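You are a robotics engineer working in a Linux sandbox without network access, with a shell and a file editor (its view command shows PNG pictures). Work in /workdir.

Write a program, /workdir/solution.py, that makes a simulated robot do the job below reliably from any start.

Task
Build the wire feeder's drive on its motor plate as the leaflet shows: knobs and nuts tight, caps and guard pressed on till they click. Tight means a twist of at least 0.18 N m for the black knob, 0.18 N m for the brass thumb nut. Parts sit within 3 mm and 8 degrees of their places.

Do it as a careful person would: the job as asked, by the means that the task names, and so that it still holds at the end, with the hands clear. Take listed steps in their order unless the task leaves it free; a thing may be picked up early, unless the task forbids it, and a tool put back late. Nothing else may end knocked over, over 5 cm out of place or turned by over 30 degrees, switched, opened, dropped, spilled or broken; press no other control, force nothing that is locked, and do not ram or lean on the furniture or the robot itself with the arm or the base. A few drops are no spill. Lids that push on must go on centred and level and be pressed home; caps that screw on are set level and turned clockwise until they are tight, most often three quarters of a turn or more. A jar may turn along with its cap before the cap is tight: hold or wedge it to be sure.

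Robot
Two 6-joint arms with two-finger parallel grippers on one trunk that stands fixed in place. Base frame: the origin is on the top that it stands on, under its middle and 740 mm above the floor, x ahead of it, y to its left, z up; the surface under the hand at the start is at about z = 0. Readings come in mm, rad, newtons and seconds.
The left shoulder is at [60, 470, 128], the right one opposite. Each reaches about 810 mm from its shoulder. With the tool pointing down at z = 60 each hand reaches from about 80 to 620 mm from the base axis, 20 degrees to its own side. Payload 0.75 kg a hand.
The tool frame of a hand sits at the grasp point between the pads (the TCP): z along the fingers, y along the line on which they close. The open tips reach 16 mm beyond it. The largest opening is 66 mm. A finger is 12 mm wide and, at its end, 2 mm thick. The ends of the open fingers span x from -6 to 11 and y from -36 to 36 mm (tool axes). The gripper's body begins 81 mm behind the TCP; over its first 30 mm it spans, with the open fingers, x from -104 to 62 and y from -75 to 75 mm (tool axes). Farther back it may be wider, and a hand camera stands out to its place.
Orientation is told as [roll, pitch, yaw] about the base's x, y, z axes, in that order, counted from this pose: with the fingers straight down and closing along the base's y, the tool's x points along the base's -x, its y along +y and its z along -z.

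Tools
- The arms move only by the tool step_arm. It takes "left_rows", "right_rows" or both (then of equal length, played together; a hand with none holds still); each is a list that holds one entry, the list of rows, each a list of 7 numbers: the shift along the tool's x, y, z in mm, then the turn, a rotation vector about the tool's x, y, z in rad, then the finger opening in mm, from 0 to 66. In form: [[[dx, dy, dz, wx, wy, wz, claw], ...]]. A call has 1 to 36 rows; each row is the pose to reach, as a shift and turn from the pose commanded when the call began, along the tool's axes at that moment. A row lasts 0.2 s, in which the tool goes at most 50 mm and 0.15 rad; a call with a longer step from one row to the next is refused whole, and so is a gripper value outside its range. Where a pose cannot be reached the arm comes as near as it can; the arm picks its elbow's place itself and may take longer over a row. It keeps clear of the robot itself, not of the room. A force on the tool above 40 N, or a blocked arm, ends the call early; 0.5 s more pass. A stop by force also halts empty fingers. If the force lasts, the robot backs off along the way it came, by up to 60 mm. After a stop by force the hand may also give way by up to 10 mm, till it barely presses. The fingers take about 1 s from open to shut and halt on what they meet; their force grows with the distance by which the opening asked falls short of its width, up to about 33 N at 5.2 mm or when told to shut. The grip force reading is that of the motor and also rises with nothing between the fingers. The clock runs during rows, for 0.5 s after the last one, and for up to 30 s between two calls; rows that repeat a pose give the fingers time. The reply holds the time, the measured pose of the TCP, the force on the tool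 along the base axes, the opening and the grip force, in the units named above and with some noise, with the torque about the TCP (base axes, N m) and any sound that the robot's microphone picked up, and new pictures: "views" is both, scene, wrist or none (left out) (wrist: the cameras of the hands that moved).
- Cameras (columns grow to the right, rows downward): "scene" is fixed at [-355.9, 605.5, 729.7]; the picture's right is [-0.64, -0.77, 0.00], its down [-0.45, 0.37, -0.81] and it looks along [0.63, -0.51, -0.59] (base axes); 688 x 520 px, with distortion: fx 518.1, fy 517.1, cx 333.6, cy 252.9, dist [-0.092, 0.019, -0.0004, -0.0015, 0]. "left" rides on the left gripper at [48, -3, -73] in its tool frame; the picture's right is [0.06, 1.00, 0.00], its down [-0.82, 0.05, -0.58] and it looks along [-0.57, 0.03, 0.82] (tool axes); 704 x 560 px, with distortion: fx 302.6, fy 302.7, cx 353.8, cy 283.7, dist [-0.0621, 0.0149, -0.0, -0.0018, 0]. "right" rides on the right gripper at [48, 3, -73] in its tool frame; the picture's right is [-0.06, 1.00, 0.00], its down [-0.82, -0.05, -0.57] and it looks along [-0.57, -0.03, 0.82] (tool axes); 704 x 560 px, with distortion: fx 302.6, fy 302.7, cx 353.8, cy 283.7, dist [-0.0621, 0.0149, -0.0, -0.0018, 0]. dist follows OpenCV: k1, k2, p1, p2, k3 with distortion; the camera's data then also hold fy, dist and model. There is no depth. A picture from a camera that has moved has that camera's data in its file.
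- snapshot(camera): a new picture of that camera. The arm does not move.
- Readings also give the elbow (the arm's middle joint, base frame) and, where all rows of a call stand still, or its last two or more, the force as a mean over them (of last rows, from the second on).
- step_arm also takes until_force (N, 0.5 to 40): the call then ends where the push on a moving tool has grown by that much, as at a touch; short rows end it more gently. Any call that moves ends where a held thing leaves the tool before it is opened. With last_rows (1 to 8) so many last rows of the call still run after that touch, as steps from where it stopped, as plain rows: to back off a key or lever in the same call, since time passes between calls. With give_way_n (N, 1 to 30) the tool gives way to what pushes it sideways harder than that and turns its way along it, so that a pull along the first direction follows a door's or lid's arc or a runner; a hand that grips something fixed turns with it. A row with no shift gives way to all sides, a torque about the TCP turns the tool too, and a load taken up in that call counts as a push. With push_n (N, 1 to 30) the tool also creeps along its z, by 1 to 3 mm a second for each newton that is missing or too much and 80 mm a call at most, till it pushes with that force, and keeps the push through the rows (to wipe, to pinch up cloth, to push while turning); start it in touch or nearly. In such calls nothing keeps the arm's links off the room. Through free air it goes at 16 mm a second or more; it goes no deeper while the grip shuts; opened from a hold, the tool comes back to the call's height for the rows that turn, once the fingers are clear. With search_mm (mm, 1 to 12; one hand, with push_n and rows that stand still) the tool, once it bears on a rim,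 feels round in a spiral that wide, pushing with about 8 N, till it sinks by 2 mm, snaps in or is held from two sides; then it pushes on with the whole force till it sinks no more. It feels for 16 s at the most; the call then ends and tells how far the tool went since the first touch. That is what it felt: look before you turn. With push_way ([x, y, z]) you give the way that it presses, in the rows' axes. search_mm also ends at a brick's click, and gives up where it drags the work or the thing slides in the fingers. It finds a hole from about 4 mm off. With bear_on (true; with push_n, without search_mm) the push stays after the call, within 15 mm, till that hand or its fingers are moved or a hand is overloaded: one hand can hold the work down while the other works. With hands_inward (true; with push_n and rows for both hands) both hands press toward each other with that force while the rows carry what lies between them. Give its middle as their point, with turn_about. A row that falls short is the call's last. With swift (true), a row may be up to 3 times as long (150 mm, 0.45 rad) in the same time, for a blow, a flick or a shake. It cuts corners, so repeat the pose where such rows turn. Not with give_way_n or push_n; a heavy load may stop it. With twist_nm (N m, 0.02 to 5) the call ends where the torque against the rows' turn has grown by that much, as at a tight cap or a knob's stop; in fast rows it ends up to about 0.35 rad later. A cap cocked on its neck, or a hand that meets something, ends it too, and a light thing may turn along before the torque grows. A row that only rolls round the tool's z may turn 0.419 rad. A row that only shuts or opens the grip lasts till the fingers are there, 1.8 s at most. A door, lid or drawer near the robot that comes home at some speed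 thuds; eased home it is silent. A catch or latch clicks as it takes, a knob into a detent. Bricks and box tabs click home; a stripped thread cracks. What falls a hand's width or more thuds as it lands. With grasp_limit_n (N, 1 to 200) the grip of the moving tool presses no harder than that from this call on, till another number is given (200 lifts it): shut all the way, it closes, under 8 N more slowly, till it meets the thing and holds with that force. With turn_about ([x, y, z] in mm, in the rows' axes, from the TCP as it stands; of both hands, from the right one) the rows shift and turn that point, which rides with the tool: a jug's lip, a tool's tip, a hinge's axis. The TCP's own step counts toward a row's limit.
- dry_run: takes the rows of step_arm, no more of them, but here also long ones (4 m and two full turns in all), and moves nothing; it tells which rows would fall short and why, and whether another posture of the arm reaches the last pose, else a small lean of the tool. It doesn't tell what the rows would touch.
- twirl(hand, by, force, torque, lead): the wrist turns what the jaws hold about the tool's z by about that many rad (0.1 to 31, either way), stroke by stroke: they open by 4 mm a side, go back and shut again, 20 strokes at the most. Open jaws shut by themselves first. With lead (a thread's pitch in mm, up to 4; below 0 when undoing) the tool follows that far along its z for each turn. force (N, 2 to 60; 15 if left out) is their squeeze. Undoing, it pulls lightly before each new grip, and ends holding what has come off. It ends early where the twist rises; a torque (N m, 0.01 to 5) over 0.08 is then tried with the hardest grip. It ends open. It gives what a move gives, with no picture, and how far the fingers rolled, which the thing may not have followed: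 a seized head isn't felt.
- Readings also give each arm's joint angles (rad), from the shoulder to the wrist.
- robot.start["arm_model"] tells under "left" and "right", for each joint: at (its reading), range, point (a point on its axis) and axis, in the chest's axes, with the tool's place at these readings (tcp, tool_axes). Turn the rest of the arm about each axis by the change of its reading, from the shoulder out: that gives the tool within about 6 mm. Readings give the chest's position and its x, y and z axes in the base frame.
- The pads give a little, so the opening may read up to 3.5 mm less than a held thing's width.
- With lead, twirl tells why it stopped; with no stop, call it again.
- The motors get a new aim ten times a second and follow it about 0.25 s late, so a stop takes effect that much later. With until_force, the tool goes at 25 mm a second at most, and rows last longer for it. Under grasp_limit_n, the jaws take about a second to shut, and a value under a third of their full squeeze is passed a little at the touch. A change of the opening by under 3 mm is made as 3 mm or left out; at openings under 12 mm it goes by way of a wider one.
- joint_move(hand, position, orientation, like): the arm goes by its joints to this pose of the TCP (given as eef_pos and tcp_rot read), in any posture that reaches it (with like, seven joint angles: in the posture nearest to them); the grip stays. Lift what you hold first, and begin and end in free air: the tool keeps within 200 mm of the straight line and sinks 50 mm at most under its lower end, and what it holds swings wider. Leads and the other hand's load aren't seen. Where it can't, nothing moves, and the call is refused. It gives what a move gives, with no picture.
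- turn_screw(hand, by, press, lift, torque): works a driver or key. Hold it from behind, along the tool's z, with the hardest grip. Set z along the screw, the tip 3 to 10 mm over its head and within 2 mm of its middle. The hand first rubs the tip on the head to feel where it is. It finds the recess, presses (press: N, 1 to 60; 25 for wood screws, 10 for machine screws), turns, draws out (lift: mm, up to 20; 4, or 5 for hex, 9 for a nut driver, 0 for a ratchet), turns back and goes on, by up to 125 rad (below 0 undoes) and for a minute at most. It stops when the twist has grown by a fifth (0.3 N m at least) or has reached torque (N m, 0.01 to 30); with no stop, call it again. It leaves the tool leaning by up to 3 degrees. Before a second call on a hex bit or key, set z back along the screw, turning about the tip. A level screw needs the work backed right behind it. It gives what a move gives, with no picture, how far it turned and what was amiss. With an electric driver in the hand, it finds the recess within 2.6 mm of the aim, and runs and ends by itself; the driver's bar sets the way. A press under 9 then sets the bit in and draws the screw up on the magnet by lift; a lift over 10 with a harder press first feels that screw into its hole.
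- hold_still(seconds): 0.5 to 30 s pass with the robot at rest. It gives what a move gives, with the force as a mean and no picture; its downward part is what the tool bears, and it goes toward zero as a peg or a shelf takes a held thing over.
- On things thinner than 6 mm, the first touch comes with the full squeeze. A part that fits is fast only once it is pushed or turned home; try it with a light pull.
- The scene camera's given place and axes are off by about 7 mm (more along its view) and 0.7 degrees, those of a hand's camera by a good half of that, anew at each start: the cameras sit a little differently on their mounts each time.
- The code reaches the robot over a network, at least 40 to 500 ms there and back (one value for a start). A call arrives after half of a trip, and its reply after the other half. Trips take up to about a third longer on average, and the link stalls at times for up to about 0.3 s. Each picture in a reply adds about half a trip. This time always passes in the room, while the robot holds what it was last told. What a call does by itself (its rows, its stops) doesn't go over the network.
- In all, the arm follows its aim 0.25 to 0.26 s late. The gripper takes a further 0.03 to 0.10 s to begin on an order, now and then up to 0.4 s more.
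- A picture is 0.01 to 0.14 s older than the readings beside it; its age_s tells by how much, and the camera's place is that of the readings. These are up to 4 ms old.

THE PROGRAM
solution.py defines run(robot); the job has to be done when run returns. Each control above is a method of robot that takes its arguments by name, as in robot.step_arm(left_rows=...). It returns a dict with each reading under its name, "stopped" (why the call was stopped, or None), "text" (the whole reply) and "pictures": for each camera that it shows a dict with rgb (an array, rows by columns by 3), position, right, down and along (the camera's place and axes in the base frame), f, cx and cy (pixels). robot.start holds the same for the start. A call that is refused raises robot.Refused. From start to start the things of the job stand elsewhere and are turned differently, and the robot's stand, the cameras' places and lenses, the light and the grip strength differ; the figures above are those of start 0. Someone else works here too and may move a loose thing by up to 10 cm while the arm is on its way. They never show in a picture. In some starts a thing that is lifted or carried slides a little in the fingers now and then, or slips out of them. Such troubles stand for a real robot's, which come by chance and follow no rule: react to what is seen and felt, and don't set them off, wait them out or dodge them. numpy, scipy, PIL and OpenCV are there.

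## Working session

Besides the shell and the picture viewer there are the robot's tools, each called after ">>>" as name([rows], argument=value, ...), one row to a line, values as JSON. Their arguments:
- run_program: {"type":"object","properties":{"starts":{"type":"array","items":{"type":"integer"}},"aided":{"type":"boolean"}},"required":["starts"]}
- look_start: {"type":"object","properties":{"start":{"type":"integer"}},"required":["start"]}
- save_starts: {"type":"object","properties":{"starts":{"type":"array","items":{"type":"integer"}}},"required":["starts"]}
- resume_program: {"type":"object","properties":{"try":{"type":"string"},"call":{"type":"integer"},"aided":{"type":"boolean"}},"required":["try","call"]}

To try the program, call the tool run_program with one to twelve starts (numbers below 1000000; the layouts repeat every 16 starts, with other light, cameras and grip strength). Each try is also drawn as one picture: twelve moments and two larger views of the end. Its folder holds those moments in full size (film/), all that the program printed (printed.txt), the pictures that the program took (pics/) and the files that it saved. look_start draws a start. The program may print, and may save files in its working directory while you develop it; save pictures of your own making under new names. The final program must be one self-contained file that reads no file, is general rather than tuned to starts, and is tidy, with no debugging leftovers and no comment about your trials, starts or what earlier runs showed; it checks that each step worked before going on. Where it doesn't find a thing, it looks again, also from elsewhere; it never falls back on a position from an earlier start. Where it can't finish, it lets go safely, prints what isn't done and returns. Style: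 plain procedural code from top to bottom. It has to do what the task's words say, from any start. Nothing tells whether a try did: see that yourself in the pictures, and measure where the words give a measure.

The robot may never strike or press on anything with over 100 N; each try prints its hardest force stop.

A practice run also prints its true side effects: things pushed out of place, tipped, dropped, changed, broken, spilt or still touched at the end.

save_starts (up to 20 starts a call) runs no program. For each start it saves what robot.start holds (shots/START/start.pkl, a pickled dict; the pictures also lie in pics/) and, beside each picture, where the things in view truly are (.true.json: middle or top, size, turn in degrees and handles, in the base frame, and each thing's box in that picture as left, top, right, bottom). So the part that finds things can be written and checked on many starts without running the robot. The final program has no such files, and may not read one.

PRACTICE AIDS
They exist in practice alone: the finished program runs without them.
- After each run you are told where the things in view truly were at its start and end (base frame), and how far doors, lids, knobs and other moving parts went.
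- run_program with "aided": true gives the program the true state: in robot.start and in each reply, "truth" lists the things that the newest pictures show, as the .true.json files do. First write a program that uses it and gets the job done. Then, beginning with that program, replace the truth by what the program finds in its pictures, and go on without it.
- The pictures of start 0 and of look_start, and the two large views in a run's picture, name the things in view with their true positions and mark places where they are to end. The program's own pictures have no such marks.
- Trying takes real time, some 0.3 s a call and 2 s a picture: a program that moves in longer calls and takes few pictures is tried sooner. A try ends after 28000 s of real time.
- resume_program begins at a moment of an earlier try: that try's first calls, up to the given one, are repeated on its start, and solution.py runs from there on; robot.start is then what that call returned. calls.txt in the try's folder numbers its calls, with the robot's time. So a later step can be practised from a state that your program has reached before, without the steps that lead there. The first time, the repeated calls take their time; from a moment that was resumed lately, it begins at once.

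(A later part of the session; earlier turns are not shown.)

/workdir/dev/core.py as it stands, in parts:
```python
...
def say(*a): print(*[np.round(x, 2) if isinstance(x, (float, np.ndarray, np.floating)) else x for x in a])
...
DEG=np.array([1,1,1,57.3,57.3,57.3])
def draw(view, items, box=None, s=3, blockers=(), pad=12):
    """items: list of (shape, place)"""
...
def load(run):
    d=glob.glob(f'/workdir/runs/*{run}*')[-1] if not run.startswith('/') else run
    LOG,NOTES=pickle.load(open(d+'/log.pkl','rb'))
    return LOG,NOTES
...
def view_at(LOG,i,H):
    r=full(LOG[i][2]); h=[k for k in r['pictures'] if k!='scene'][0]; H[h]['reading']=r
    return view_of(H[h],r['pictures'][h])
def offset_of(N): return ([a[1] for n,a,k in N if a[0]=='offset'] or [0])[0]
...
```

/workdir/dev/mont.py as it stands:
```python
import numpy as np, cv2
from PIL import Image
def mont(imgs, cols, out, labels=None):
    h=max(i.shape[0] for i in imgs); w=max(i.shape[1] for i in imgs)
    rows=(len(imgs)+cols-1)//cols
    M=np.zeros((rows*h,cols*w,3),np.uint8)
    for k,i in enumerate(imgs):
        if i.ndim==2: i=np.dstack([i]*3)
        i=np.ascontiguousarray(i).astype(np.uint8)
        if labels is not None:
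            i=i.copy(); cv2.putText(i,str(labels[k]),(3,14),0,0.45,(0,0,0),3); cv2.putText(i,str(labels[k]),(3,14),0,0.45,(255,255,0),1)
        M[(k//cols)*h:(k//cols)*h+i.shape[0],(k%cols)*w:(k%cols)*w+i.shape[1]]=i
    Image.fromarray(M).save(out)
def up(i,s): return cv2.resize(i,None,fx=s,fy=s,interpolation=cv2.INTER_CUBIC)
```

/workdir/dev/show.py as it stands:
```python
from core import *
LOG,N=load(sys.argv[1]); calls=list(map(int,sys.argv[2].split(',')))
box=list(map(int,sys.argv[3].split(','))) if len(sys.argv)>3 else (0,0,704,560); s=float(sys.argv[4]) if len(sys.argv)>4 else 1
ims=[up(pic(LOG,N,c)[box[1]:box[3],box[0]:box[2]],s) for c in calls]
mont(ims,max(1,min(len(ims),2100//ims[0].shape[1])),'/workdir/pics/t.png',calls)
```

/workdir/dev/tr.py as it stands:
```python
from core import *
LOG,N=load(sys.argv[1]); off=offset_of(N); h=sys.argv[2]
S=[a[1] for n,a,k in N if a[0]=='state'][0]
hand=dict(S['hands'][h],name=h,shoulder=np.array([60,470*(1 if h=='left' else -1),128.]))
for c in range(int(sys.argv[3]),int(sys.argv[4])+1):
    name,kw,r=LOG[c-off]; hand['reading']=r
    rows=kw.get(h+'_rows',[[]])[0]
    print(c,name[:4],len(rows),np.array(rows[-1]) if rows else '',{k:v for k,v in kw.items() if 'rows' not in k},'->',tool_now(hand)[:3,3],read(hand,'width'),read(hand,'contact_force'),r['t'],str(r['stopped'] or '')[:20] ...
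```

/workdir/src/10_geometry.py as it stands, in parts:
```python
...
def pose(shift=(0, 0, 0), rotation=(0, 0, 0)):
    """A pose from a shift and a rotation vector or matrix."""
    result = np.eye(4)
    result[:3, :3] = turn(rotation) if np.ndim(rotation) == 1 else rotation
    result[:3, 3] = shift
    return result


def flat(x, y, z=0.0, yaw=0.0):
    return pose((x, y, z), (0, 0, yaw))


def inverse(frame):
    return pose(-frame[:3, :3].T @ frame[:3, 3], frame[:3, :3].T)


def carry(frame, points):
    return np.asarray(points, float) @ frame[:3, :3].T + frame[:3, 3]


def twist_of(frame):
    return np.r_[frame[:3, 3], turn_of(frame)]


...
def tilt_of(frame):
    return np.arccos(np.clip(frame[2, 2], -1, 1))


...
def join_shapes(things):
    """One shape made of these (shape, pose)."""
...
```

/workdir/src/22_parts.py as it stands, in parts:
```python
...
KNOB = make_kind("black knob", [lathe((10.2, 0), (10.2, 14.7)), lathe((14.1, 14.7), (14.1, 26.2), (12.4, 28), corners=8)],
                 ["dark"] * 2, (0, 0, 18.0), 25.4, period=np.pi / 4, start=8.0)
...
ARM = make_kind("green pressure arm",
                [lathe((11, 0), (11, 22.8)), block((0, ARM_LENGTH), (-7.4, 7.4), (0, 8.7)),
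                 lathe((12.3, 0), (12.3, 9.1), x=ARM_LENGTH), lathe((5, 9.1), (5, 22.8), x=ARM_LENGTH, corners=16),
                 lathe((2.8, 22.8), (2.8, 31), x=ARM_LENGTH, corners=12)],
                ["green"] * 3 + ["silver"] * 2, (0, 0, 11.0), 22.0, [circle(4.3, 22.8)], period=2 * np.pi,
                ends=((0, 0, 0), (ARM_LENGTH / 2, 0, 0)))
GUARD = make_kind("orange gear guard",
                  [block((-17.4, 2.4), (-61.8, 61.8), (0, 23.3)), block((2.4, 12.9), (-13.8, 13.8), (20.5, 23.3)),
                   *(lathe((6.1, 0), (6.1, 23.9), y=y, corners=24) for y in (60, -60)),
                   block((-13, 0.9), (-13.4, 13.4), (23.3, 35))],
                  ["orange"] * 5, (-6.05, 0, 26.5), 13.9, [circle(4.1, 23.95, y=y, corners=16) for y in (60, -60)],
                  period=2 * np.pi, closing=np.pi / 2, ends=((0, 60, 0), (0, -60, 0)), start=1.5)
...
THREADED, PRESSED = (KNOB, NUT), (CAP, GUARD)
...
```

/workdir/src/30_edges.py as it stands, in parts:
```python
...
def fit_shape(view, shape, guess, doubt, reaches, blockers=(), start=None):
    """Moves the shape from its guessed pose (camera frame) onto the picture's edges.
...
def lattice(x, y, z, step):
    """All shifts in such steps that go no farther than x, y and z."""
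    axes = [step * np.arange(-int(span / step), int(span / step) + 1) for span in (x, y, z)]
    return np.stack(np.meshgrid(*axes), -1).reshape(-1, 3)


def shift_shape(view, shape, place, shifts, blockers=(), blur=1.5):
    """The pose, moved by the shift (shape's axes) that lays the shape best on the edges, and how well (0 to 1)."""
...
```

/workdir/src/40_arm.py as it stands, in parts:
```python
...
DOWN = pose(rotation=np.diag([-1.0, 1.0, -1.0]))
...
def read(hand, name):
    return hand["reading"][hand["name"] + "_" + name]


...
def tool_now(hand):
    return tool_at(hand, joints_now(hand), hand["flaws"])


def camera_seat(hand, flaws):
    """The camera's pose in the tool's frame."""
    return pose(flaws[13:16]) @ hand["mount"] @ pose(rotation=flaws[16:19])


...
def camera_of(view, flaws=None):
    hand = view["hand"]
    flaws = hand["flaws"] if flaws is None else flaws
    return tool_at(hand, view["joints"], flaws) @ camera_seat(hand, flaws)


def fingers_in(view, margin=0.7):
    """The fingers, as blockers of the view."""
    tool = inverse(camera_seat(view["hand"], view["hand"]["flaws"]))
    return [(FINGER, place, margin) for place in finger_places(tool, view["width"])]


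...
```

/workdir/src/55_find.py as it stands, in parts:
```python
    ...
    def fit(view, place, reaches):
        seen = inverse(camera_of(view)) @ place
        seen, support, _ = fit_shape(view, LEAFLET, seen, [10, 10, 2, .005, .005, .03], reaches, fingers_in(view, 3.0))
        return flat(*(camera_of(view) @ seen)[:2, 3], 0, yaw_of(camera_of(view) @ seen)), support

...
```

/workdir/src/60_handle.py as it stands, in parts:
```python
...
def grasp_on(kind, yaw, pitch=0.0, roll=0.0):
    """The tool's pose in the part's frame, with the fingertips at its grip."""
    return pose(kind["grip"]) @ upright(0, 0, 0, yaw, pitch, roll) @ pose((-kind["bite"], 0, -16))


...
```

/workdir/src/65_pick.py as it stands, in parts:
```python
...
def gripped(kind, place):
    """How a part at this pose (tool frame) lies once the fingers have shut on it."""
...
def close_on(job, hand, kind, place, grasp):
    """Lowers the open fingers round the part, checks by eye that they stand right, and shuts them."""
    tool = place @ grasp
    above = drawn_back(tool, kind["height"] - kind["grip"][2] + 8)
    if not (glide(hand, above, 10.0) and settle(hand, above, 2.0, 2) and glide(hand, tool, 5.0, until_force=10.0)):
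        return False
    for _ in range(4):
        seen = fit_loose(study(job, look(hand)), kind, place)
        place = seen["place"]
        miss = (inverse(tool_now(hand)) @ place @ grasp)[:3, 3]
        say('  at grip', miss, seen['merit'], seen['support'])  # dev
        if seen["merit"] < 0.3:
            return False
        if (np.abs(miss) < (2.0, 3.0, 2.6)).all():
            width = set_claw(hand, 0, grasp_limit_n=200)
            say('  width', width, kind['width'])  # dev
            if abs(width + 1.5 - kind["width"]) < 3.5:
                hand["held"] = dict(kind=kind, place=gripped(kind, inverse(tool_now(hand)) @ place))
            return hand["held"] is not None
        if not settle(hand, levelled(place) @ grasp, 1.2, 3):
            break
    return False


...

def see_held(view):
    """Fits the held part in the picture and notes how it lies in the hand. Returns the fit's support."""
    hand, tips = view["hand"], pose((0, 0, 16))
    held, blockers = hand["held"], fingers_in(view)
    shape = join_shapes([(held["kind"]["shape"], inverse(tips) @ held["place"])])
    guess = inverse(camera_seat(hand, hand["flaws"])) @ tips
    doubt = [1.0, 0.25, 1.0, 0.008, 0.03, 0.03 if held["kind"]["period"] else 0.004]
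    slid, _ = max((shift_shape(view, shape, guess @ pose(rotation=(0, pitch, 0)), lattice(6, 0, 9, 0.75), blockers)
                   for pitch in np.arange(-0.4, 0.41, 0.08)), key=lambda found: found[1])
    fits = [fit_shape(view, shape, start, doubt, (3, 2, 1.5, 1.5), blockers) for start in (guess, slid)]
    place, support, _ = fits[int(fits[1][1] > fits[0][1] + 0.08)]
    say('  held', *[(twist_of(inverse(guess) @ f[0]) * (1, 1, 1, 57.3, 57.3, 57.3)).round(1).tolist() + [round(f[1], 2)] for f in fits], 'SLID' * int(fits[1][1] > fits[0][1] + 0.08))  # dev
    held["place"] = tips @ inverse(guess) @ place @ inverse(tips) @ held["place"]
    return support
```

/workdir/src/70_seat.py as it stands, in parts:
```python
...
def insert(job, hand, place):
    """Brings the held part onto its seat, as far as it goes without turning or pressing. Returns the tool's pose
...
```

```bash
cd /workdir; grep -v "plate \[" runs/020_start2/said.txt | sed -E 's/  +/ /g' | cut -c1-190
```

```text
[258] [0, 0, 0, 0, 0, 0, 0, 0, 0, 0, 0, 0]
[258] direct right 0.98 0.49
[260] pick black knob right [ 147.87 -189.8 14.24] [(([ 148.32, -188.59, 13.73]), (1.13))]
[263] at grip [-0.36 1.64 0.46] 1.08 0.75
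[264] width 26.1 25.4
[267] held [0.1, 0.1, 0.3, -0.1, -0.7, -0.5, (0.57)] [-0.0, 0.1, 0.6, -0.1, -0.5, -0.5, (0.58)] 
[267] offset [-0.96 0.57 23.34 0.78 -0.37 0.55]
[270] lined [ 0.76 0.12 19.14]
[271] STOPPED step_arm stopped in row 6 (right hand): touch
[271] down [ 0.4 -0.06 11.02] [-0.1, -0.5, 0.0]
[272] TEXT ['the right tool went since the first touch: [-0.9, -0.8, -1.7]']
[272] felt [-0.13 0.14 7.23] [2.9, 5.7, 8.5]
[273] roll 2.75 2.74 [252.8 -69.26 112.22] 26.1 [0.01, 0.11, 0.06] [0.7, 0.0, 3.6]
[274] roll -5.59 -5.57 [251.81 -69.47 112.03] 37.0 [0.07, -0.01, -0.01] [-1.5, -1.2, 0.1]
[277] roll 5.58 5.58 [252.94 -68.24 109.02] 25.5 [-0.04, 0.06, 0.01] [0.0, 1.4, 0.2]
[278] roll -5.59 -5.58 [253.96 -69.83 108.71] 37.5 [-0.01, -0.02, 0.0] [-1.0, -1.5, 0.4]
[281] roll 5.58 5.57 [252.85 -67.43 110.44] 24.8 [-0.03, 0.12, 0.02] [0.3, 0.8, 1.2]
[282] roll -5.59 -5.58 [254.35 -68.91 108.13] 37.8 [-0.04, 0.05, 0.0] [0.2, 0.1, 0.9]
[285] roll 5.58 5.57 [253.02 -66.81 107.24] 24.8 [-0.06, 0.04, 0.04] [1.5, 2.1, 2.4]
[286] roll -5.59 -5.58 [253.12 -67.52 106.74] 37.8 [-0.09, -0.01, 0.02] [0.6, 1.3, 1.4]
[287] roll 5.59 5.58 [253.1 -67.31 105.14] 24.8 [0.12, -0.02, 0.04] [0.5, -0.2, 0.3]
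[288] roll -5.59 -5.58 [253.62 -68.81 104.73] 37.8 [0.07, -0.01, 0.0] [-0.5, -0.8, 0.5]
[291] roll 5.58 5.57 [252.89 -67.61 103.72] 24.9 [0.08, -0.04, 0.01] [0.5, 1.5, -1.4]
[292] roll -5.59 -5.57 [253.6 -68.5 103.43] 37.9 [-0.07, 0.01, 0.01] [0.2, 0.5, 0.6]
[294] roll 5.58 5.56 [253.2 -66. 107.46] 24.9 [-0.05, 0.09, 0.03] [2.4, 3.0, 0.6]
[295] roll -5.59 -5.58 [252.52 -67.41 106.25] 37.9 [0.04, -0.02, -0.02] [-0.1, -0.9, 0.2]
[296] STOPPED step_arm stopped in row 7 (right hand): the torque grew by the amount asked
[296] roll 5.59 1.54 [254.44 -70.1 105.53] 24.9 [0.06, -0.07, -0.31] [-0.6, -1.8, -2.0]
[297] STOPPED step_arm stopped in row 5 (right hand): the torque grew by the amount asked
[297] roll 1.4 0.11 [253.93 -69.5 105.34] 24.4 [0.14, -0.1, -0.3] [-1.0, -0.5, -2.0]
[297] tight True
[300] inspect black knob [-0.3, -0.1, -0.3, 0.1, -0.6, 39.8, (0.61)] [-0.2, -0.3, 0.6, 0.7, -0.5, 39.7, (0.63)]
[300] shift left [120. -20. 0. 0. 0. 0.52]
[303] pick black knob left [496.05 150.84 12.91] [(([494.88, 150.73, 13.9 ]), (0.92))]
[306] at grip [-0.61 0.22 -1.81] 0.97 0.82
[307] width 25.9 25.4
[309] held [0.2, 0.2, -0.5, 0.0, -0.6, 0.5, (0.76)] [0.2, 0.2, -0.5, 0.0, -0.6, 0.5, (0.76)] 
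[312] STOPPED step_arm stopped in row 7 (left hand): touch
[312] down [-0.61 0.24 5.4 ] [0.0, 0.4, 0.1]
[314] direct right 0.99 0.5
[317] pick black knob right [119.42 -19.72 14. ] [(([118.85, -19.27, 14.72]), (1.17))]
[321] at grip [-0.3 1.07 -0.91] 1.01 0.7
[322] width 24.6 25.4
[325] held [-0.1, 0.1, 0.1, -0.0, -0.2, 0.3, (0.65)] [3.8, 0.1, -5.0, -0.1, 18.2, -0.1, (0.47)] 
[325] offset [-0.1 -1.44 19.6 0.24 -0.5 -0.08]
[330] lined [ 0.69 0.36 19.31]
[331] STOPPED step_arm stopped in row 6 (right hand): touch
[331] down [0.79 0.79 8.8 ] [1.5, 2.3, -2.7]
[332] roll 2.81 2.8 [ 253.02 -133.05 111.51] 24.8 [0.01, 0.16, 0.04] [-2.2, -2.9, 3.8]
[333] roll -5.59 -5.58 [ 254.59 -132.02 109.92] 37.6 [-0.03, 0.02, 0.0] [0.2, -0.4, 0.2]
[336] roll 5.58 5.57 [ 253.41 -131.13 113.53] 24.8 [-0.02, 0.24, 0.02] [1.5, 0.3, 2.1]
[337] roll -5.59 -5.57 [ 253.71 -131.82 112.83] 37.6 [-0.05, 0.06, -0.05] [1.0, -1.0, 0.2]
[338] roll 5.58 5.57 [ 253.5 -131.22 111.73] 24.8 [0.01, 0.16, 0.0] [0.1, 0.5, -0.5]
[339] roll -5.59 -5.58 [ 253.49 -131.02 111.53] 37.8 [-0.02, 0.02, 0.04] [-0.1, 0.3, -0.1]
[340] roll 5.59 5.58 [ 253.38 -131.02 110.53] 24.8 [0.08, 0.12, 0.02] [0.7, 1.5, -1.4]
[341] roll -5.59 -5.58 [ 253.4 -132.13 110.62] 37.6 [-0.04, 0.02, 0.01] [0.3, -0.6, -0.5]
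[342] roll 5.59 5.57 [ 253.39 -131.63 110.22] 24.8 [0.12, 0.03, 0.06] [0.0, 1.9, 0.4]
[343] roll -5.58 -5.56 [ 253.59 -131.92 110.23] 37.8 [-0.05, 0.03, 0.01] [1.1, 0.9, 0.8]
[344] roll 5.57 5.55 [ 253.38 -131.33 109.92] 24.8 [0.03, 0.12, 0.02] [0.9, 1.6, 0.7]
[345] roll -5.57 -5.55 [ 253.39 -132.23 109.62] 37.6 [-0.03, 0.05, 0.02] [0.4, 0.8, -0.4]
[346] roll 5.58 5.57 [ 253.29 -132.13 109.42] 24.8 [0.07, 0.16, -0.02] [0.4, 0.9, -0.6]
[347] roll -5.59 -5.58 [ 253.59 -132.22 109.53] 37.6 [-0.1, 0.02, 0.01] [0.2, 0.3, 0.5]
[348] STOPPED step_arm stopped in row 11 (right hand): the torque grew by the amount asked
[348] roll 5.59 3.23 [ 252.99 -132.23 109.32] 25.1 [-0.01, -0.03, -0.31] [-0.3, -1.5, 0.0]
[349] STOPPED step_arm stopped in row 5 (right hand): the torque grew by the amount asked
[349] roll 1.4 0.13 [ 253.09 -132.24 109.32] 24.4 [0.03, 0.0, -0.23] [-1.3, -1.1, -0.2]
[349] tight True
[352] inspect black knob [-0.1, 0.1, -0.4, -0.2, -0.0, 25.7, (0.63)] [-0.2, 0.0, 0.6, -0.4, -0.5, 26.0, (0.65)]
[352] direct right 0.52 0.45
[354] pick green pressure arm right [461.2 -92.64 14.4 ] [(([461.6 , -89.21, 16.8 ]), (0.61))]
[357] at grip [ 0.19 -0.43 -0.79] 0.63 0.67
[358] width 20.8 22.0
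[361] held [-0.0, 0.0, 0.0, -0.0, 0.2, 0.0, (0.13)] [-6.2, 0.1, 6.3, 0.3, -24.2, -0.5, (0.31)] SLID
[361] offset [-6.67 6.44 36.54 15.88 18.2 0.82]
[363] TEXT ['right hand out of reach, approached as far as the arm can: row 6 (row 6: joint 5 at its end (1 is at the shoulder); short by 3.0 mm and 0.0 rad)']
[366] TEXT ['right hand out of reach, approached as far as the arm can: row 1 (row 1: joint 5 at its end (1 is at the shoulder); short by 13.0 mm and 0.035 rad)']
[367] lined [-2.6 -3.82 35.93]
[368] STOPPED step_arm stopped in row 9 (right hand): touch
[368] down [-1.3 -3.19 26.85] [2.4, 3.4, 5.2]
[369] STOPPED step_arm stopped in row 3 (right hand): it sank and bears again, or is held from two sides
[369] TEXT ['the right tool went since the first touch: [-7.6, -8.1, -26.7]']
[369] felt [-10.9 -13.47 -6.5 ] [2.6, 3.8, 5.1]
[370] held [0.0, -0.0, 0.2, 0.0, -0.7, -1.3, (0.12)] [2.2, 0.1, -2.9, 0.0, 24.5, 0.9, (0.18)] 
[370] offset [15.13 -5.47 -6.58 0.58 3.82 1.71]
[372] held [0.1, -0.0, -0.1, 0.1, -1.1, -1.3, (0.13)] [1.7, -0.0, -2.7, 0.1, 22.7, 0.7, (0.2)] 
[372] offset [15.62 -5.89 38.2 0.49 4.74 2.71]
[374] TEXT ['right hand out of reach, approached as far as the arm can: row 1 (row 1: joint 5 at its end (1 is at the shoulder); short by 19.0 mm and 0.035 rad)']
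[377] TEXT ['right hand out of reach, approached as far as the arm can: row 1 (row 1: joint 5 at its end (1 is at the shoulder); short by 9.0 mm and 0.017 rad)']
[378] lined [-7.93 -8.92 39.02]
[379] STOPPED step_arm stopped in row 9 (right hand): touch
[379] down [-5.97 -6.51 22.47] [3.5, 4.7, 0.4]
[380] TEXT ['the right tool went since the first touch: [0.1, 0.6, -5.2]']
[380] felt [-12.28 -16.15 -10.97] [-5.0, -9.2, 10.6]
[381] held [0.1, 0.0, 0.4, 0.1, -1.5, -0.5, (0.12)] [-0.1, -0.0, 3.3, -0.0, -18.8, -0.3, (0.17)] 
[381] offset [ 17.6 -5.92 -12.5 1.32 3.53 2.53]
[383] held [-0.1, 0.1, 0.4, 0.0, -1.2, 0.4, (0.14)] [6.5, 0.0, 7.4, -0.1, 13.8, -0.5, (0.16)] 
[383] offset [15.34 -5.37 27.53 1.98 2.91 0.96]
[384] TEXT ['right hand out of reach, approached as far as the arm can: row 5 (row 5: joint 5 at its end (1 is at the shoulder); short by 3.0 mm and 0.0 rad)']
[385] TEXT ['right hand out of reach, approached as far as the arm can: row 1 (row 1: joint 5 at its end (1 is at the shoulder); short by 5.0 mm and 0.0 rad)']
[387] TEXT ['right hand out of reach, approached as far as the arm can: row 1 (row 1: joint 5 at its end (1 is at the shoulder); short by 14.0 mm and 0.017 rad)']
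[389] TEXT ['right hand out of reach, approached as far as the arm can: row 1 (row 1: joint 5 at its end (1 is at the shoulder); short by 15.0 mm and 0.017 rad)']
[389] lined [-10.11 -14.85 37.15]
[390] STOPPED step_arm stopped in row 4 (right hand): touch
[390] down [ -9.44 -14.27 24.62] [4.1, 5.6, -0.1]
[391] STOPPED step_arm stopped in row 3 (right hand): it sank and bears again, or is held from two sides
[391] TEXT ['the right tool went since the first touch: [-0.3, -4.6, -3.6]']
[391] felt [-19.18 -30.41 -6.17] [-1.5, -1.0, 0.0]
[392] held [0.4, 0.0, 0.5, -0.0, -0.8, 0.1, (0.1)] [7.3, 0.0, 4.4, -0.3, 12.7, -0.7, (0.19)] SLID
[392] offset [ 41.85 -16.24 -8.03 -8.11 -4.35 0.72]
[394] held [-0.1, -0.0, 0.2, -0.1, -0.8, -0.5, (0.16)] [1.2, 0.1, -3.2, -0.0, 13.6, -0.2, (0.18)] 
[394] offset [ 39.64 -16.76 39.17 -8.36 -3.79 0.9 ]
[400] lined [ 0.02 1.11 49.29]
[401] STOPPED step_arm stopped in row 6 (right hand): touch
[401] down [ 0.79 0.21 33.9 ] [3.6, 6.9, 0.0]
[402] STOPPED step_arm stopped in row 3 (right hand): it sank and bears again, or is held from two sides
[402] TEXT ['the right tool went since the first touch: [-7.3, -2.5, -4.3]']
[402] felt [-10.58 -6.79 15.72] [0.0, 0.5, 3.6]
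[403] held [0.1, -0.0, -0.0, 0.1, -0.1, 0.1, (0.11)] [-1.9, 0.0, -9.0, -0.0, 4.7, 0.2, (0.18)] 
[403] offset [ 8.05 -7.27 13.18 0.8 1.56 0.28]
```

```bash
cd /workdir/dev; python3 show.py 020_start2 354,357,361,370 150,60,560,420 1.3
```

```text
(no output)
```

View /workdir/pics/t.png

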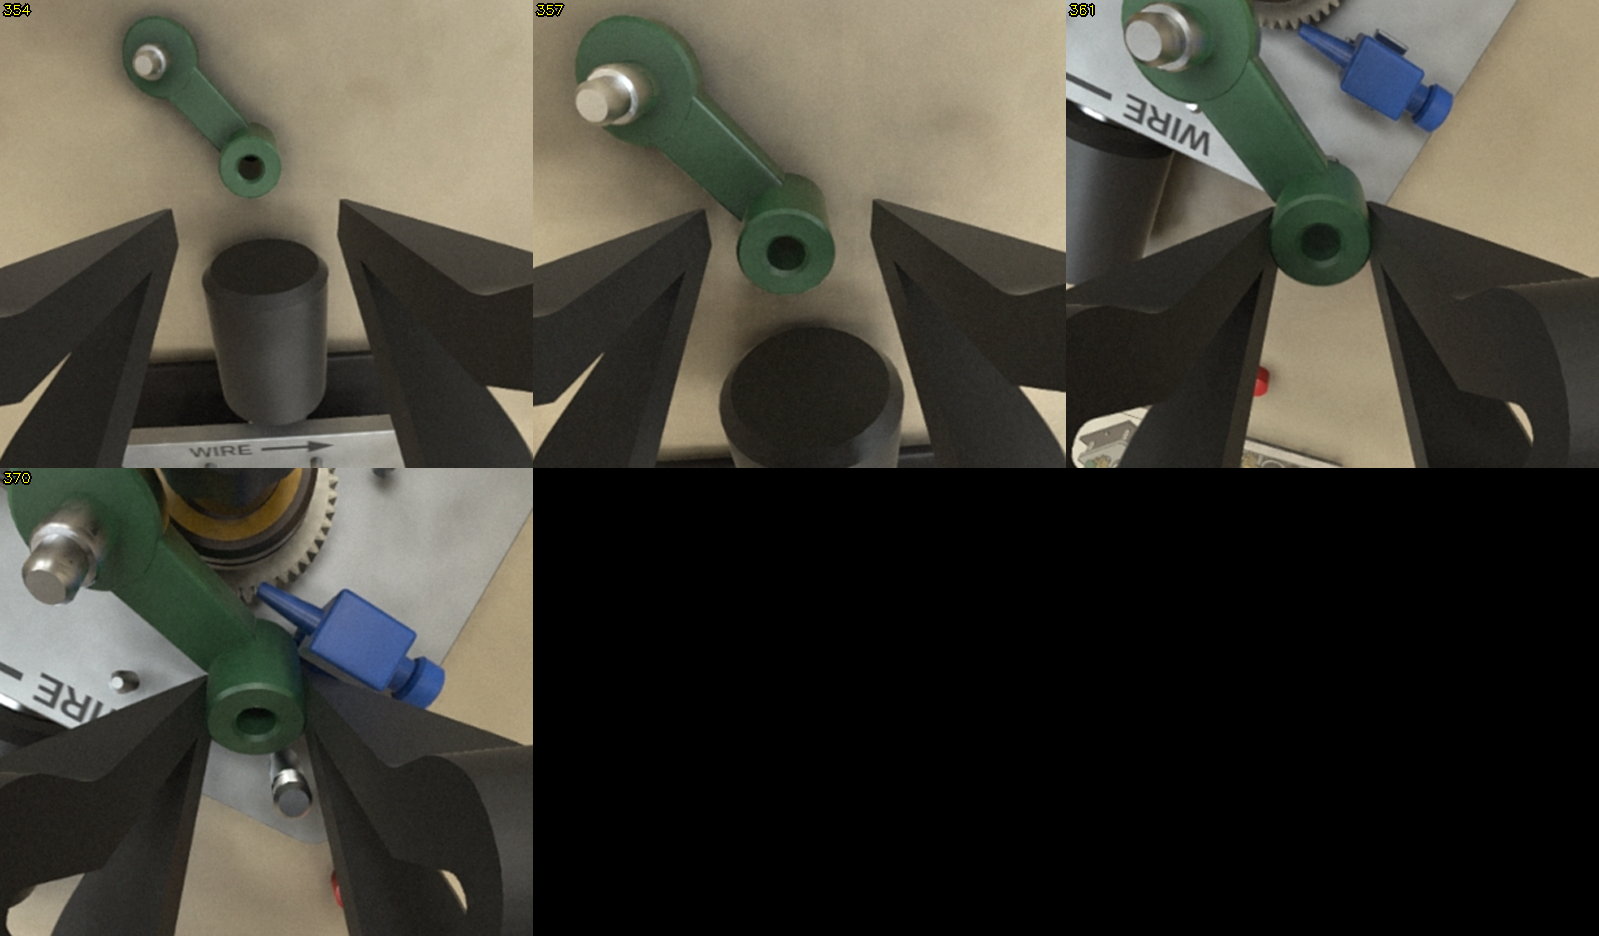

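```bash
cd /workdir/dev; cat > h.py <<'E'
from core import *
LOG,N=load('020_start2'); off=offset_of(N)
S=[a[1] for n,a,k in N if a[0]=='state'][0]
H={n:dict(h,name=n,side=1 if n=='left' else -1,shoulder=np.array([60,470*(1 if n=='left' else -1),128.])) for n,h in S['hands'].items()}
v=view_at(LOG,357-off,H); kind=ARM; sh=kind['shape']; cam=camera_of(v); b=fingers_in(v,2)
g=max((shift_shape(v,sh,inverse(cam)@flat(461.6,-89.2,0,yaw)@pose(-kind['middle']*(1,1,0)),lattice(4,4,2,0.8),b) for yaw in np.arange(0,6.28,0.06)),key=lambda f:f[1])[0]
p,s,_=fit_shape(v,sh,g,[4,4,5,.008,.008,.15],(4,3,2,1.5,1.5),b); print(s)
ims=[draw(v,[(sh,p)],box=(150,40,500,340),s=1.8)]
seat=camera_seat(H['right'],H['right']['flaws']); held=seat@p; print(twist_of(held@DOWN)*DEG)
tips=pose((0,0,16)); shape=join_shapes([(sh,inverse(tips)@held)]); guess=inverse(seat)@tips
for c in (361,370,372,381,403):
    v=view_at(LOG,c-off,H); b=fingers_in(v); t=time.time()
    F=sorted((shift_shape(v,shape,guess@pose(rotation=(0,a,0))@pose(rotation=(0,0,y)),lattice(9,2,9,1),b,blur=3.) for a in np.arange(-.6,.61,.06) for y in np.arange(-.4,.41,.06)),key=lambda f:-f[1])[:4]
    p,s,_=max((fit_shape(v,shape,f[0],[3,1,3,.03,.1,.1],(6,4,3,2,1.5,1.5),b) for f in F),key=lambda f:f[1])
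    print(c,twist_of(inverse(guess)@p)*DEG,s,time.time()-t); ims.append(draw(v,[(shape,p)],box=(150,40,500,340),s=1.8,blockers=b))
mont(ims,3,'../pics/t.png')
E
python3 h.py;  python3 tr.py 020_start2 right 355 361 | cut -c1-200
```

```text
0.670558043957177
[  0.77  -0.69  26.21   0.45  -0.6  140.24]
361 [ 4.23  0.65 -2.9  -0.08  0.29  9.99] 0.693265970002316 5.873518228530884
370 [ 5.21  0.71 -3.3   1.3  16.16  5.01] 0.6320545097578096 5.681755542755127
372 [ 5.22  0.63 -3.21  1.5  16.19  5.13] 0.6303316720663902 5.695460081100464
381 [ 7.64  1.16 -6.03 -3.49 42.24 -5.5 ] 0.40339635658891926 5.432504177093506
403 [ 7.73  1.13 -5.62 -2.55 40.04 -6.82] 0.47526180117150585 5.314923048019409
355 step 5 [-1.67 -1.74 35.44  0.01 -0.01  0.03 40.  ] {} -> [ 444.08 -102.97   57.32] 40.4 [1.2, -0.6, 1.1] 982.4  
356 step 7 [-1.53  0.18 29.09 -0.01  0.01 -0.02 40.  ] {'until_force': 10.0} -> [ 442.44 -104.49   27.4 ] 40.4 [0.6, 1.0, 1.4] 984.5  
357 step 1 [ 0.  0.  0.  0.  0.  0. 40.] {'views': 'wrist'} -> [ 442.24 -104.49   27.2 ] 40.4 [0.0, -0.1, 1.4] 985.4  
358 step 1 [0. 0. 0. 0. 0. 0. 0.] {'grasp_limit_n': 200} -> [ 441.92 -104.38   24.2 ] 20.8 [1.7, 1.4, 4.5] 986.9  
359 step 35 [-139.14  -77.95 -109.21    0.01   -0.01    2.57    0.  ] {} -> [305.47 -24.1  133.52] 20.8 [1.9, 1.2, 1.3] 996.2  
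360 step 5 [-1.53 -3.07 19.81  0.    0.01 -0.01  0.  ] {} -> [307.07 -25.83 117.48] 20.8 [0.4, 0.9, 0.5] 997.9  
361 step 1 [0. 0. 0. 0. 0. 0. 0.] {'views': 'wrist'} -> [307.07 -25.93 117.18] 20.8 [-0.1, 1.0, 0.0] 998.7  
```

View /workdir/pics/t.png

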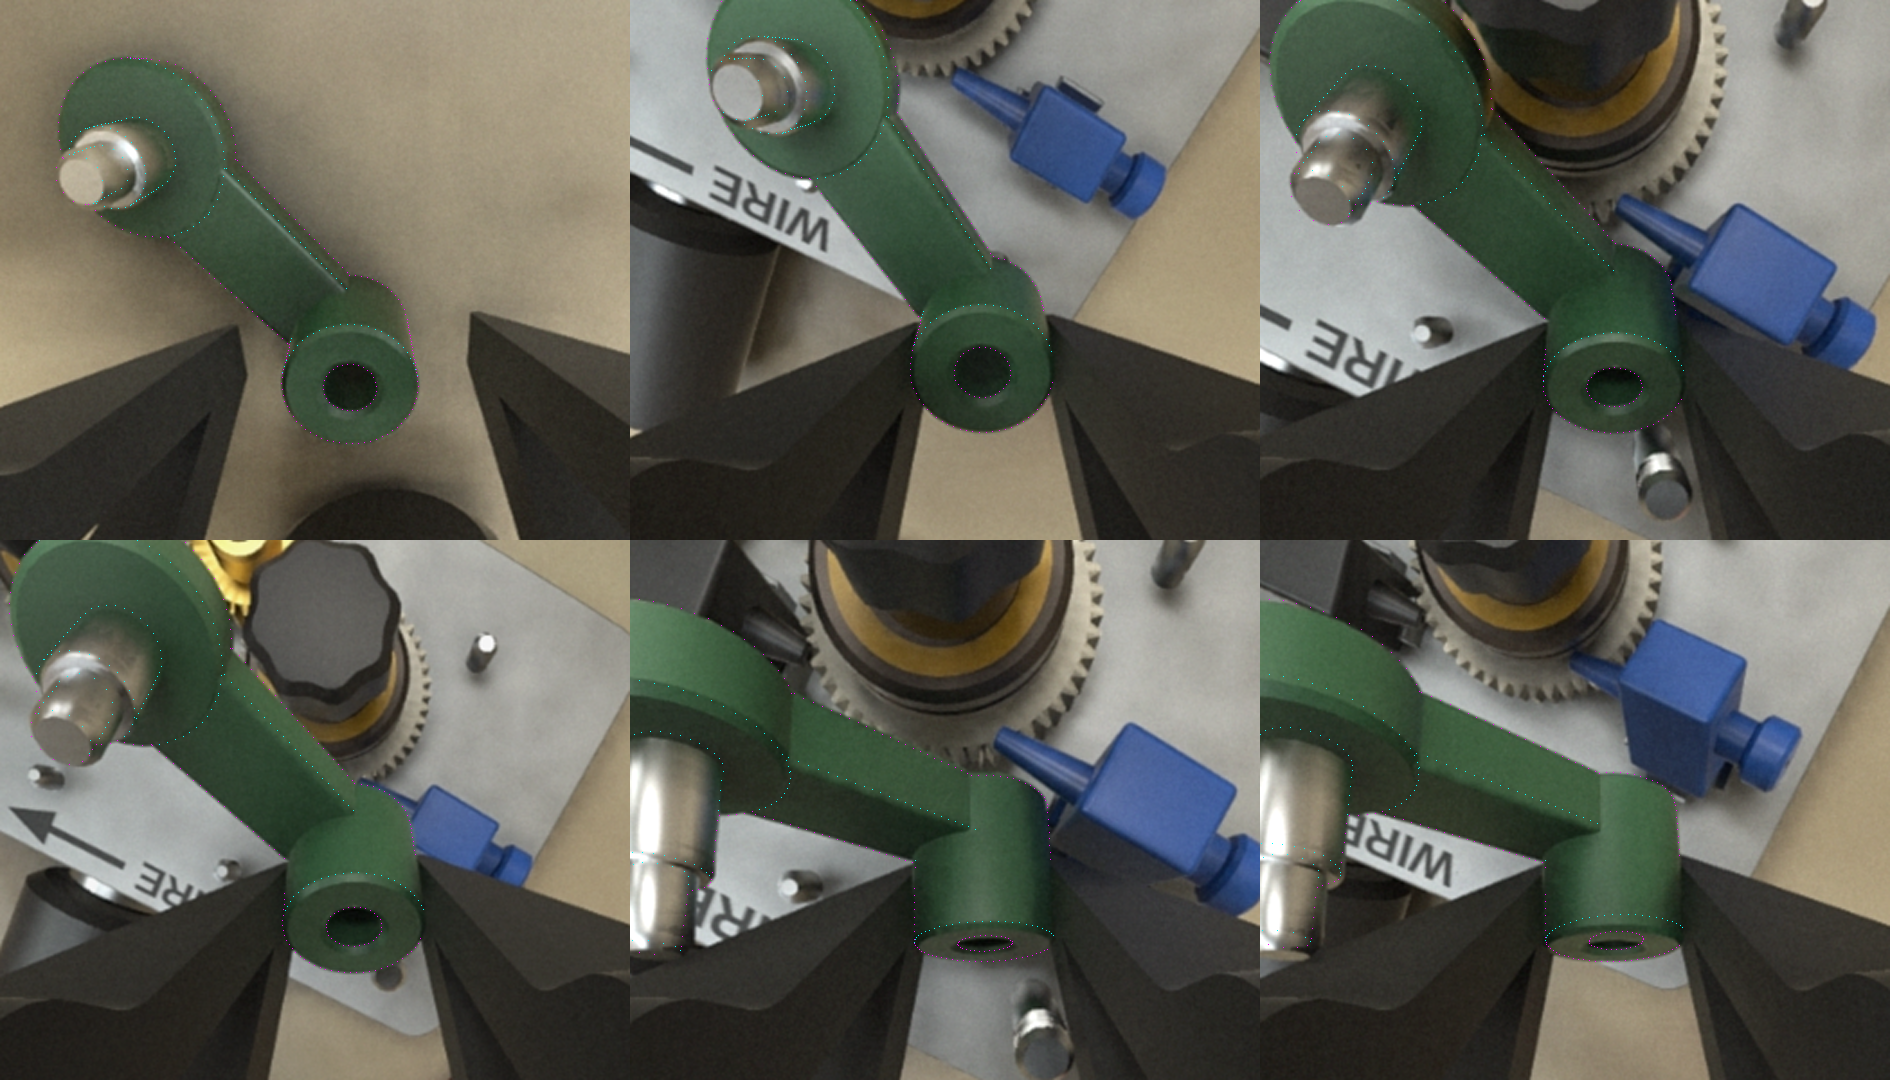

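```bash
cd /workdir/dev; cat > c.py <<'E'
from core import *
for run in ('015_start0','017_start3','019_start2','020_start2'):
    LOG,N=load(run); off=offset_of(N); out=[]
    for i,(name,kw,r) in enumerate(LOG):
        if kw.get('grasp_limit_n')==200 and 'twist_nm' not in kw:
            h='left' if 'left_rows' in kw else 'right'
            p0=np.array(LOG[i-1][2][h+'_eef_pos']); p1=np.array(r[h+'_eef_pos'])
            prev=LOG[i-2][1]
            print(run[:3],i+off,h[0],p0.round(0),(p1-p0).round(1),r[h+'_width'],LOG[i-1][2][h+'_contact_force'],r[h+'_contact_force'],'uf' if 'until_force' in prev else '')
E
python3 c.py
```

```text
019 81 r [252.  70.  30.] [-0.5 -1.3 -3. ] 14.8 [0.2, 1.3, 0.6] [-2.1, -6.0, -0.1] 
019 99 r [ 223. -491.   31.] [-0.1 -0.2 -0.4] 14.8 [0.0, -0.3, 1.0] [1.3, -1.2, 4.8] uf
019 116 l [ 98. 279.  28.] [0.2 0.4 0. ] 14.8 [0.4, 0.3, 1.0] [0.1, -1.0, 2.5] uf
019 129 r [145.   1.  27.] [-0.7 -0.1 -0.8] 14.5 [0.2, 0.6, 0.8] [0.4, 1.4, 5.8] uf
019 145 r [ 437. -438.   30.] [-0.9 -0.2 -1.1] 12.8 [0.5, -0.5, 1.3] [1.0, -0.4, 2.6] uf
019 167 l [360. 260.  30.] [ 0.  -0.1 -0.3] 12.8 [1.2, 0.2, 1.1] [0.1, -0.5, 5.4] uf
019 186 r [ 408. -166.   31.] [ 0.7 -0.7 -0.1] 13.0 [-0.9, -0.6, 0.5] [-0.4, -0.3, 4.9] uf
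019 206 r [130. -78.  20.] [ 0.2 -0.3 -0.3] 35.9 [-0.2, 0.9, 0.4] [-0.7, -1.5, 5.8] uf
019 227 l [258. 136.  21.] [-0.3  0.5 -0.6] 36.1 [-0.2, -0.7, 1.1] [-0.8, 1.4, 8.0] uf
019 243 r [143. -18.  21.] [-0.7  0.2 -0.6] 35.7 [0.3, -0.2, 0.5] [0.2, 0.0, 7.1] uf
019 264 r [ 151. -187.   36.] [ 0.1  0.  -0.2] 26.1 [0.1, 0.8, 1.3] [-0.1, 0.3, 6.4] uf
019 295 l [498. 145.  34.] [-0.5  0.8 -0.5] 25.9 [-0.3, -0.6, 0.8] [-4.7, 3.2, 0.8] 
019 309 r [122. -20.  34.] [ 0.3 -0.3 -0.7] 24.8 [-0.4, 0.7, 1.4] [-0.8, -0.2, 4.9] uf
020 264 r [ 152. -188.   34.] [ 0.  -0.1 -0.3] 26.1 [-0.8, -0.4, 1.9] [-1.8, 1.9, 6.8] uf
020 307 l [499. 145.  31.] [-0.1  0.4 -1.4] 25.9 [0.6, -0.5, 0.8] [0.5, -1.8, 3.2] uf
020 322 r [124. -19.  32.] [ 0.2 -0.2 -0.2] 24.6 [0.0, -0.4, 1.7] [-0.4, 0.6, 4.3] uf
020 358 r [ 446. -108.   27.] [-0.3  0.1 -3. ] 20.8 [0.0, -0.1, 1.4] [1.7, 1.4, 4.5] uf
```

```bash
cd /workdir; grep -l "left the tool" runs/*/said.txt; grep -B6 -A3 "left the tool" runs/01[78]_start3/said.txt | cut -c1-220; for r in runs/018_start0 runs/018_start5; do ls $r | head; tail -3 $r/printed.txt | cut -c1-200; done
```

```text
runs/011_start3/said.txt
runs/019_start2/said.txt
calls.txt
film
film.png
log.pkl
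pics
printed.txt
said.txt
solution.py
cpu 0
calls.txt
film
film.png
log.pkl
pics
printed.txt
said.txt
solution.py
cpu 0
```

```bash
cd /workdir; grep -B8 -A3 "left the tool" runs/011_start3/said.txt | cut -c1-220; cd dev; python3 - <<'E'
from core import *
LOG,N=load('011_start3'); off=offset_of(N)
for i,(name,kw,r) in enumerate(LOG):
    if 'left the tool' in str(r.get('stopped')):
        for j in range(i-2,i+2):
            name,kw,r=LOG[j]; h='left' if 'left_rows' in kw else 'right'
            print(j+off,np.array(kw[h+'_rows'][0])[:8,:3].round(0).tolist(),r[h+'_eef_pos'],r[h+'_width'],r['t'],r.get('heard'),r['stopped'])
E
```

```text
[196]   down [ 0.02 -0.56 -0.13] [-1.4, 1.2, 0.7]
[197]   held [ 0.04  0.06 -0.09 -0.06 -0.04 -0.26] 0.59
[197]   plate [ 0.71 -0.52  0.13 -0.09  0.24  0.16] 0.61
[197]   offset [ 0.6  -0.16 -0.03  0.06  0.21 -0.04]
[199] direct right 0.7 0.44
[204] pick brass outlet guide right [ 230.26 -356.11   13.68] [(([ 231.86, -356.48,   12.1 ]), (0.79))]
[209]   at grip [-1.12  0.24  0.63] 0.77 0.57
[210]   width 13.0 13.6
[211] STOPPED step_arm stopped in row 4 (right hand): the held thing left the tool; the commanded pose is now the measured one
[215]   held [-0.13  2.38 -0.1  -0.01  0.3  -0.48] 0.26
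[215]   plate [ 0.43  0.67 -0.28 -0.   -0.07 -0.04] 0.68
[215]   offset [ 3.04  2.18 17.16 -0.46 -0.1  -0.  ]
209 [[0.0, 0.0, 0.0]] [237.4, -360.4, 29.1] 31.9 515.3 None None
210 [[0.0, 0.0, 0.0]] [238.4, -360.6, 28.9] 13.0 517.2 None None
211 [[-2.0, 0.0, -24.0], [-4.0, 1.0, -57.0], [-6.0, 1.0, -91.0], [-8.0, 1.0, -115.0]] [236.0, -362.8, 134.9] 0.0 519.7 None stopped in row 4 (right hand): the held thing left the tool; the commanded pose is now the measured one
212 [[2.0, 6.0, 1.0], [4.0, 13.0, 2.0], [6.0, 19.0, 2.0], [8.0, 27.0, 3.0], [11.0, 34.0, 4.0], [15.0, 42.0, 5.0], [19.0, 51.0, 6.0], [24.0, 60.0, 7.0]] [257.0, -256.9, 117.4] 0.0 523.0 None None
```

```bash
cd /workdir; python3 - <<'E'
p='src/65_pick.py'; s=open(p).read()
a=s.index('def see_held')
s=s[:a]+'''def see_held(view):
    """Fits the held part in the picture and notes how it lies in the hand. False if it can't be made out."""
    hand, tips = view["hand"], pose((0, 0, 16))
    held, blockers = hand["held"], fingers_in(view)
    kind = held["kind"]
    shape = join_shapes([(kind["shape"], inverse(tips) @ held["place"])])
    guess = inverse(camera_seat(hand, hand["flaws"])) @ tips
    doubt = np.array([1.0, 0.25, 1.0, 0.008, 0.03, 0.03 if kind["period"] else 0.004])
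    place, support, _ = fit_shape(view, shape, guess, doubt, (3, 2, 1.5, 1.5), blockers)
    say('  held', (twist_of(inverse(guess) @ place) * (1, 1, 1, 57.3, 57.3, 57.3)).round(1).tolist(), support, held['support'])  # dev
    if support < 0.9 * held["support"]:
        yaws = np.arange(-0.4, 0.41, 0.1) if kind["period"] and kind["closing"] is None else [0.0]
        starts = [shift_shape(view, shape, guess @ pose(rotation=(0, pitch, 0)) @ flat(0, 0, 0, yaw), lattice(8, 0, 10, 1.0),
                              blockers, 3.0) for pitch in np.arange(-0.7, 0.71, 0.1) for yaw in yaws]
        slid = max((fit_shape(view, shape, start, 2.5 * doubt, (6, 4, 3, 2, 1.5, 1.5), blockers)
                    for start, _ in sorted(starts, key=lambda found: -found[1])[:4]), key=lambda fit: fit[1])
        say('  slid?', (twist_of(inverse(guess) @ slid[0]) * (1, 1, 1, 57.3, 57.3, 57.3)).round(1).tolist(), slid[1], 'SLID' * int(slid[1] > 1.25 * support))  # dev
        if slid[1] > 1.25 * support:
            place, support, _ = slid
    known = support > 0.55 * held["support"]
    if known:
        held["place"] = tips @ inverse(guess) @ place @ inverse(tips) @ held["place"]
    return known


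def well_held(held):
    """Whether the part lies in the fingers squarely and deeply enough to be put in its seat."""
    x, _, z = carry(held["place"], held["kind"]["grip"]) - (0, 0, 16)
    return tilt_of(held["place"] @ DOWN) < (0.1 if held["kind"] in THREADED else 0.25) and -7 < x < 3.5 and abs(z) < 4.5
'''
s=s.replace('''hand["held"] = dict(kind=kind, place=gripped(kind, inverse(tool_now(hand)) @ place))''','''hand["held"] = dict(kind=kind, place=gripped(kind, inverse(tool_now(hand)) @ place), support=seen["support"])''')
open(p,'w').write(s)
E
python3 - <<'E'
import sys; sys.path.insert(0,'/workdir/dev')
from core import *
for k in (KNOB,GUARD):
  g=grasp_on(k,0.3); print(carry(inverse(g),k['grip']))
E
```

```text
[ 0.5  0.  16. ]
[ 2. -0. 16.]
```

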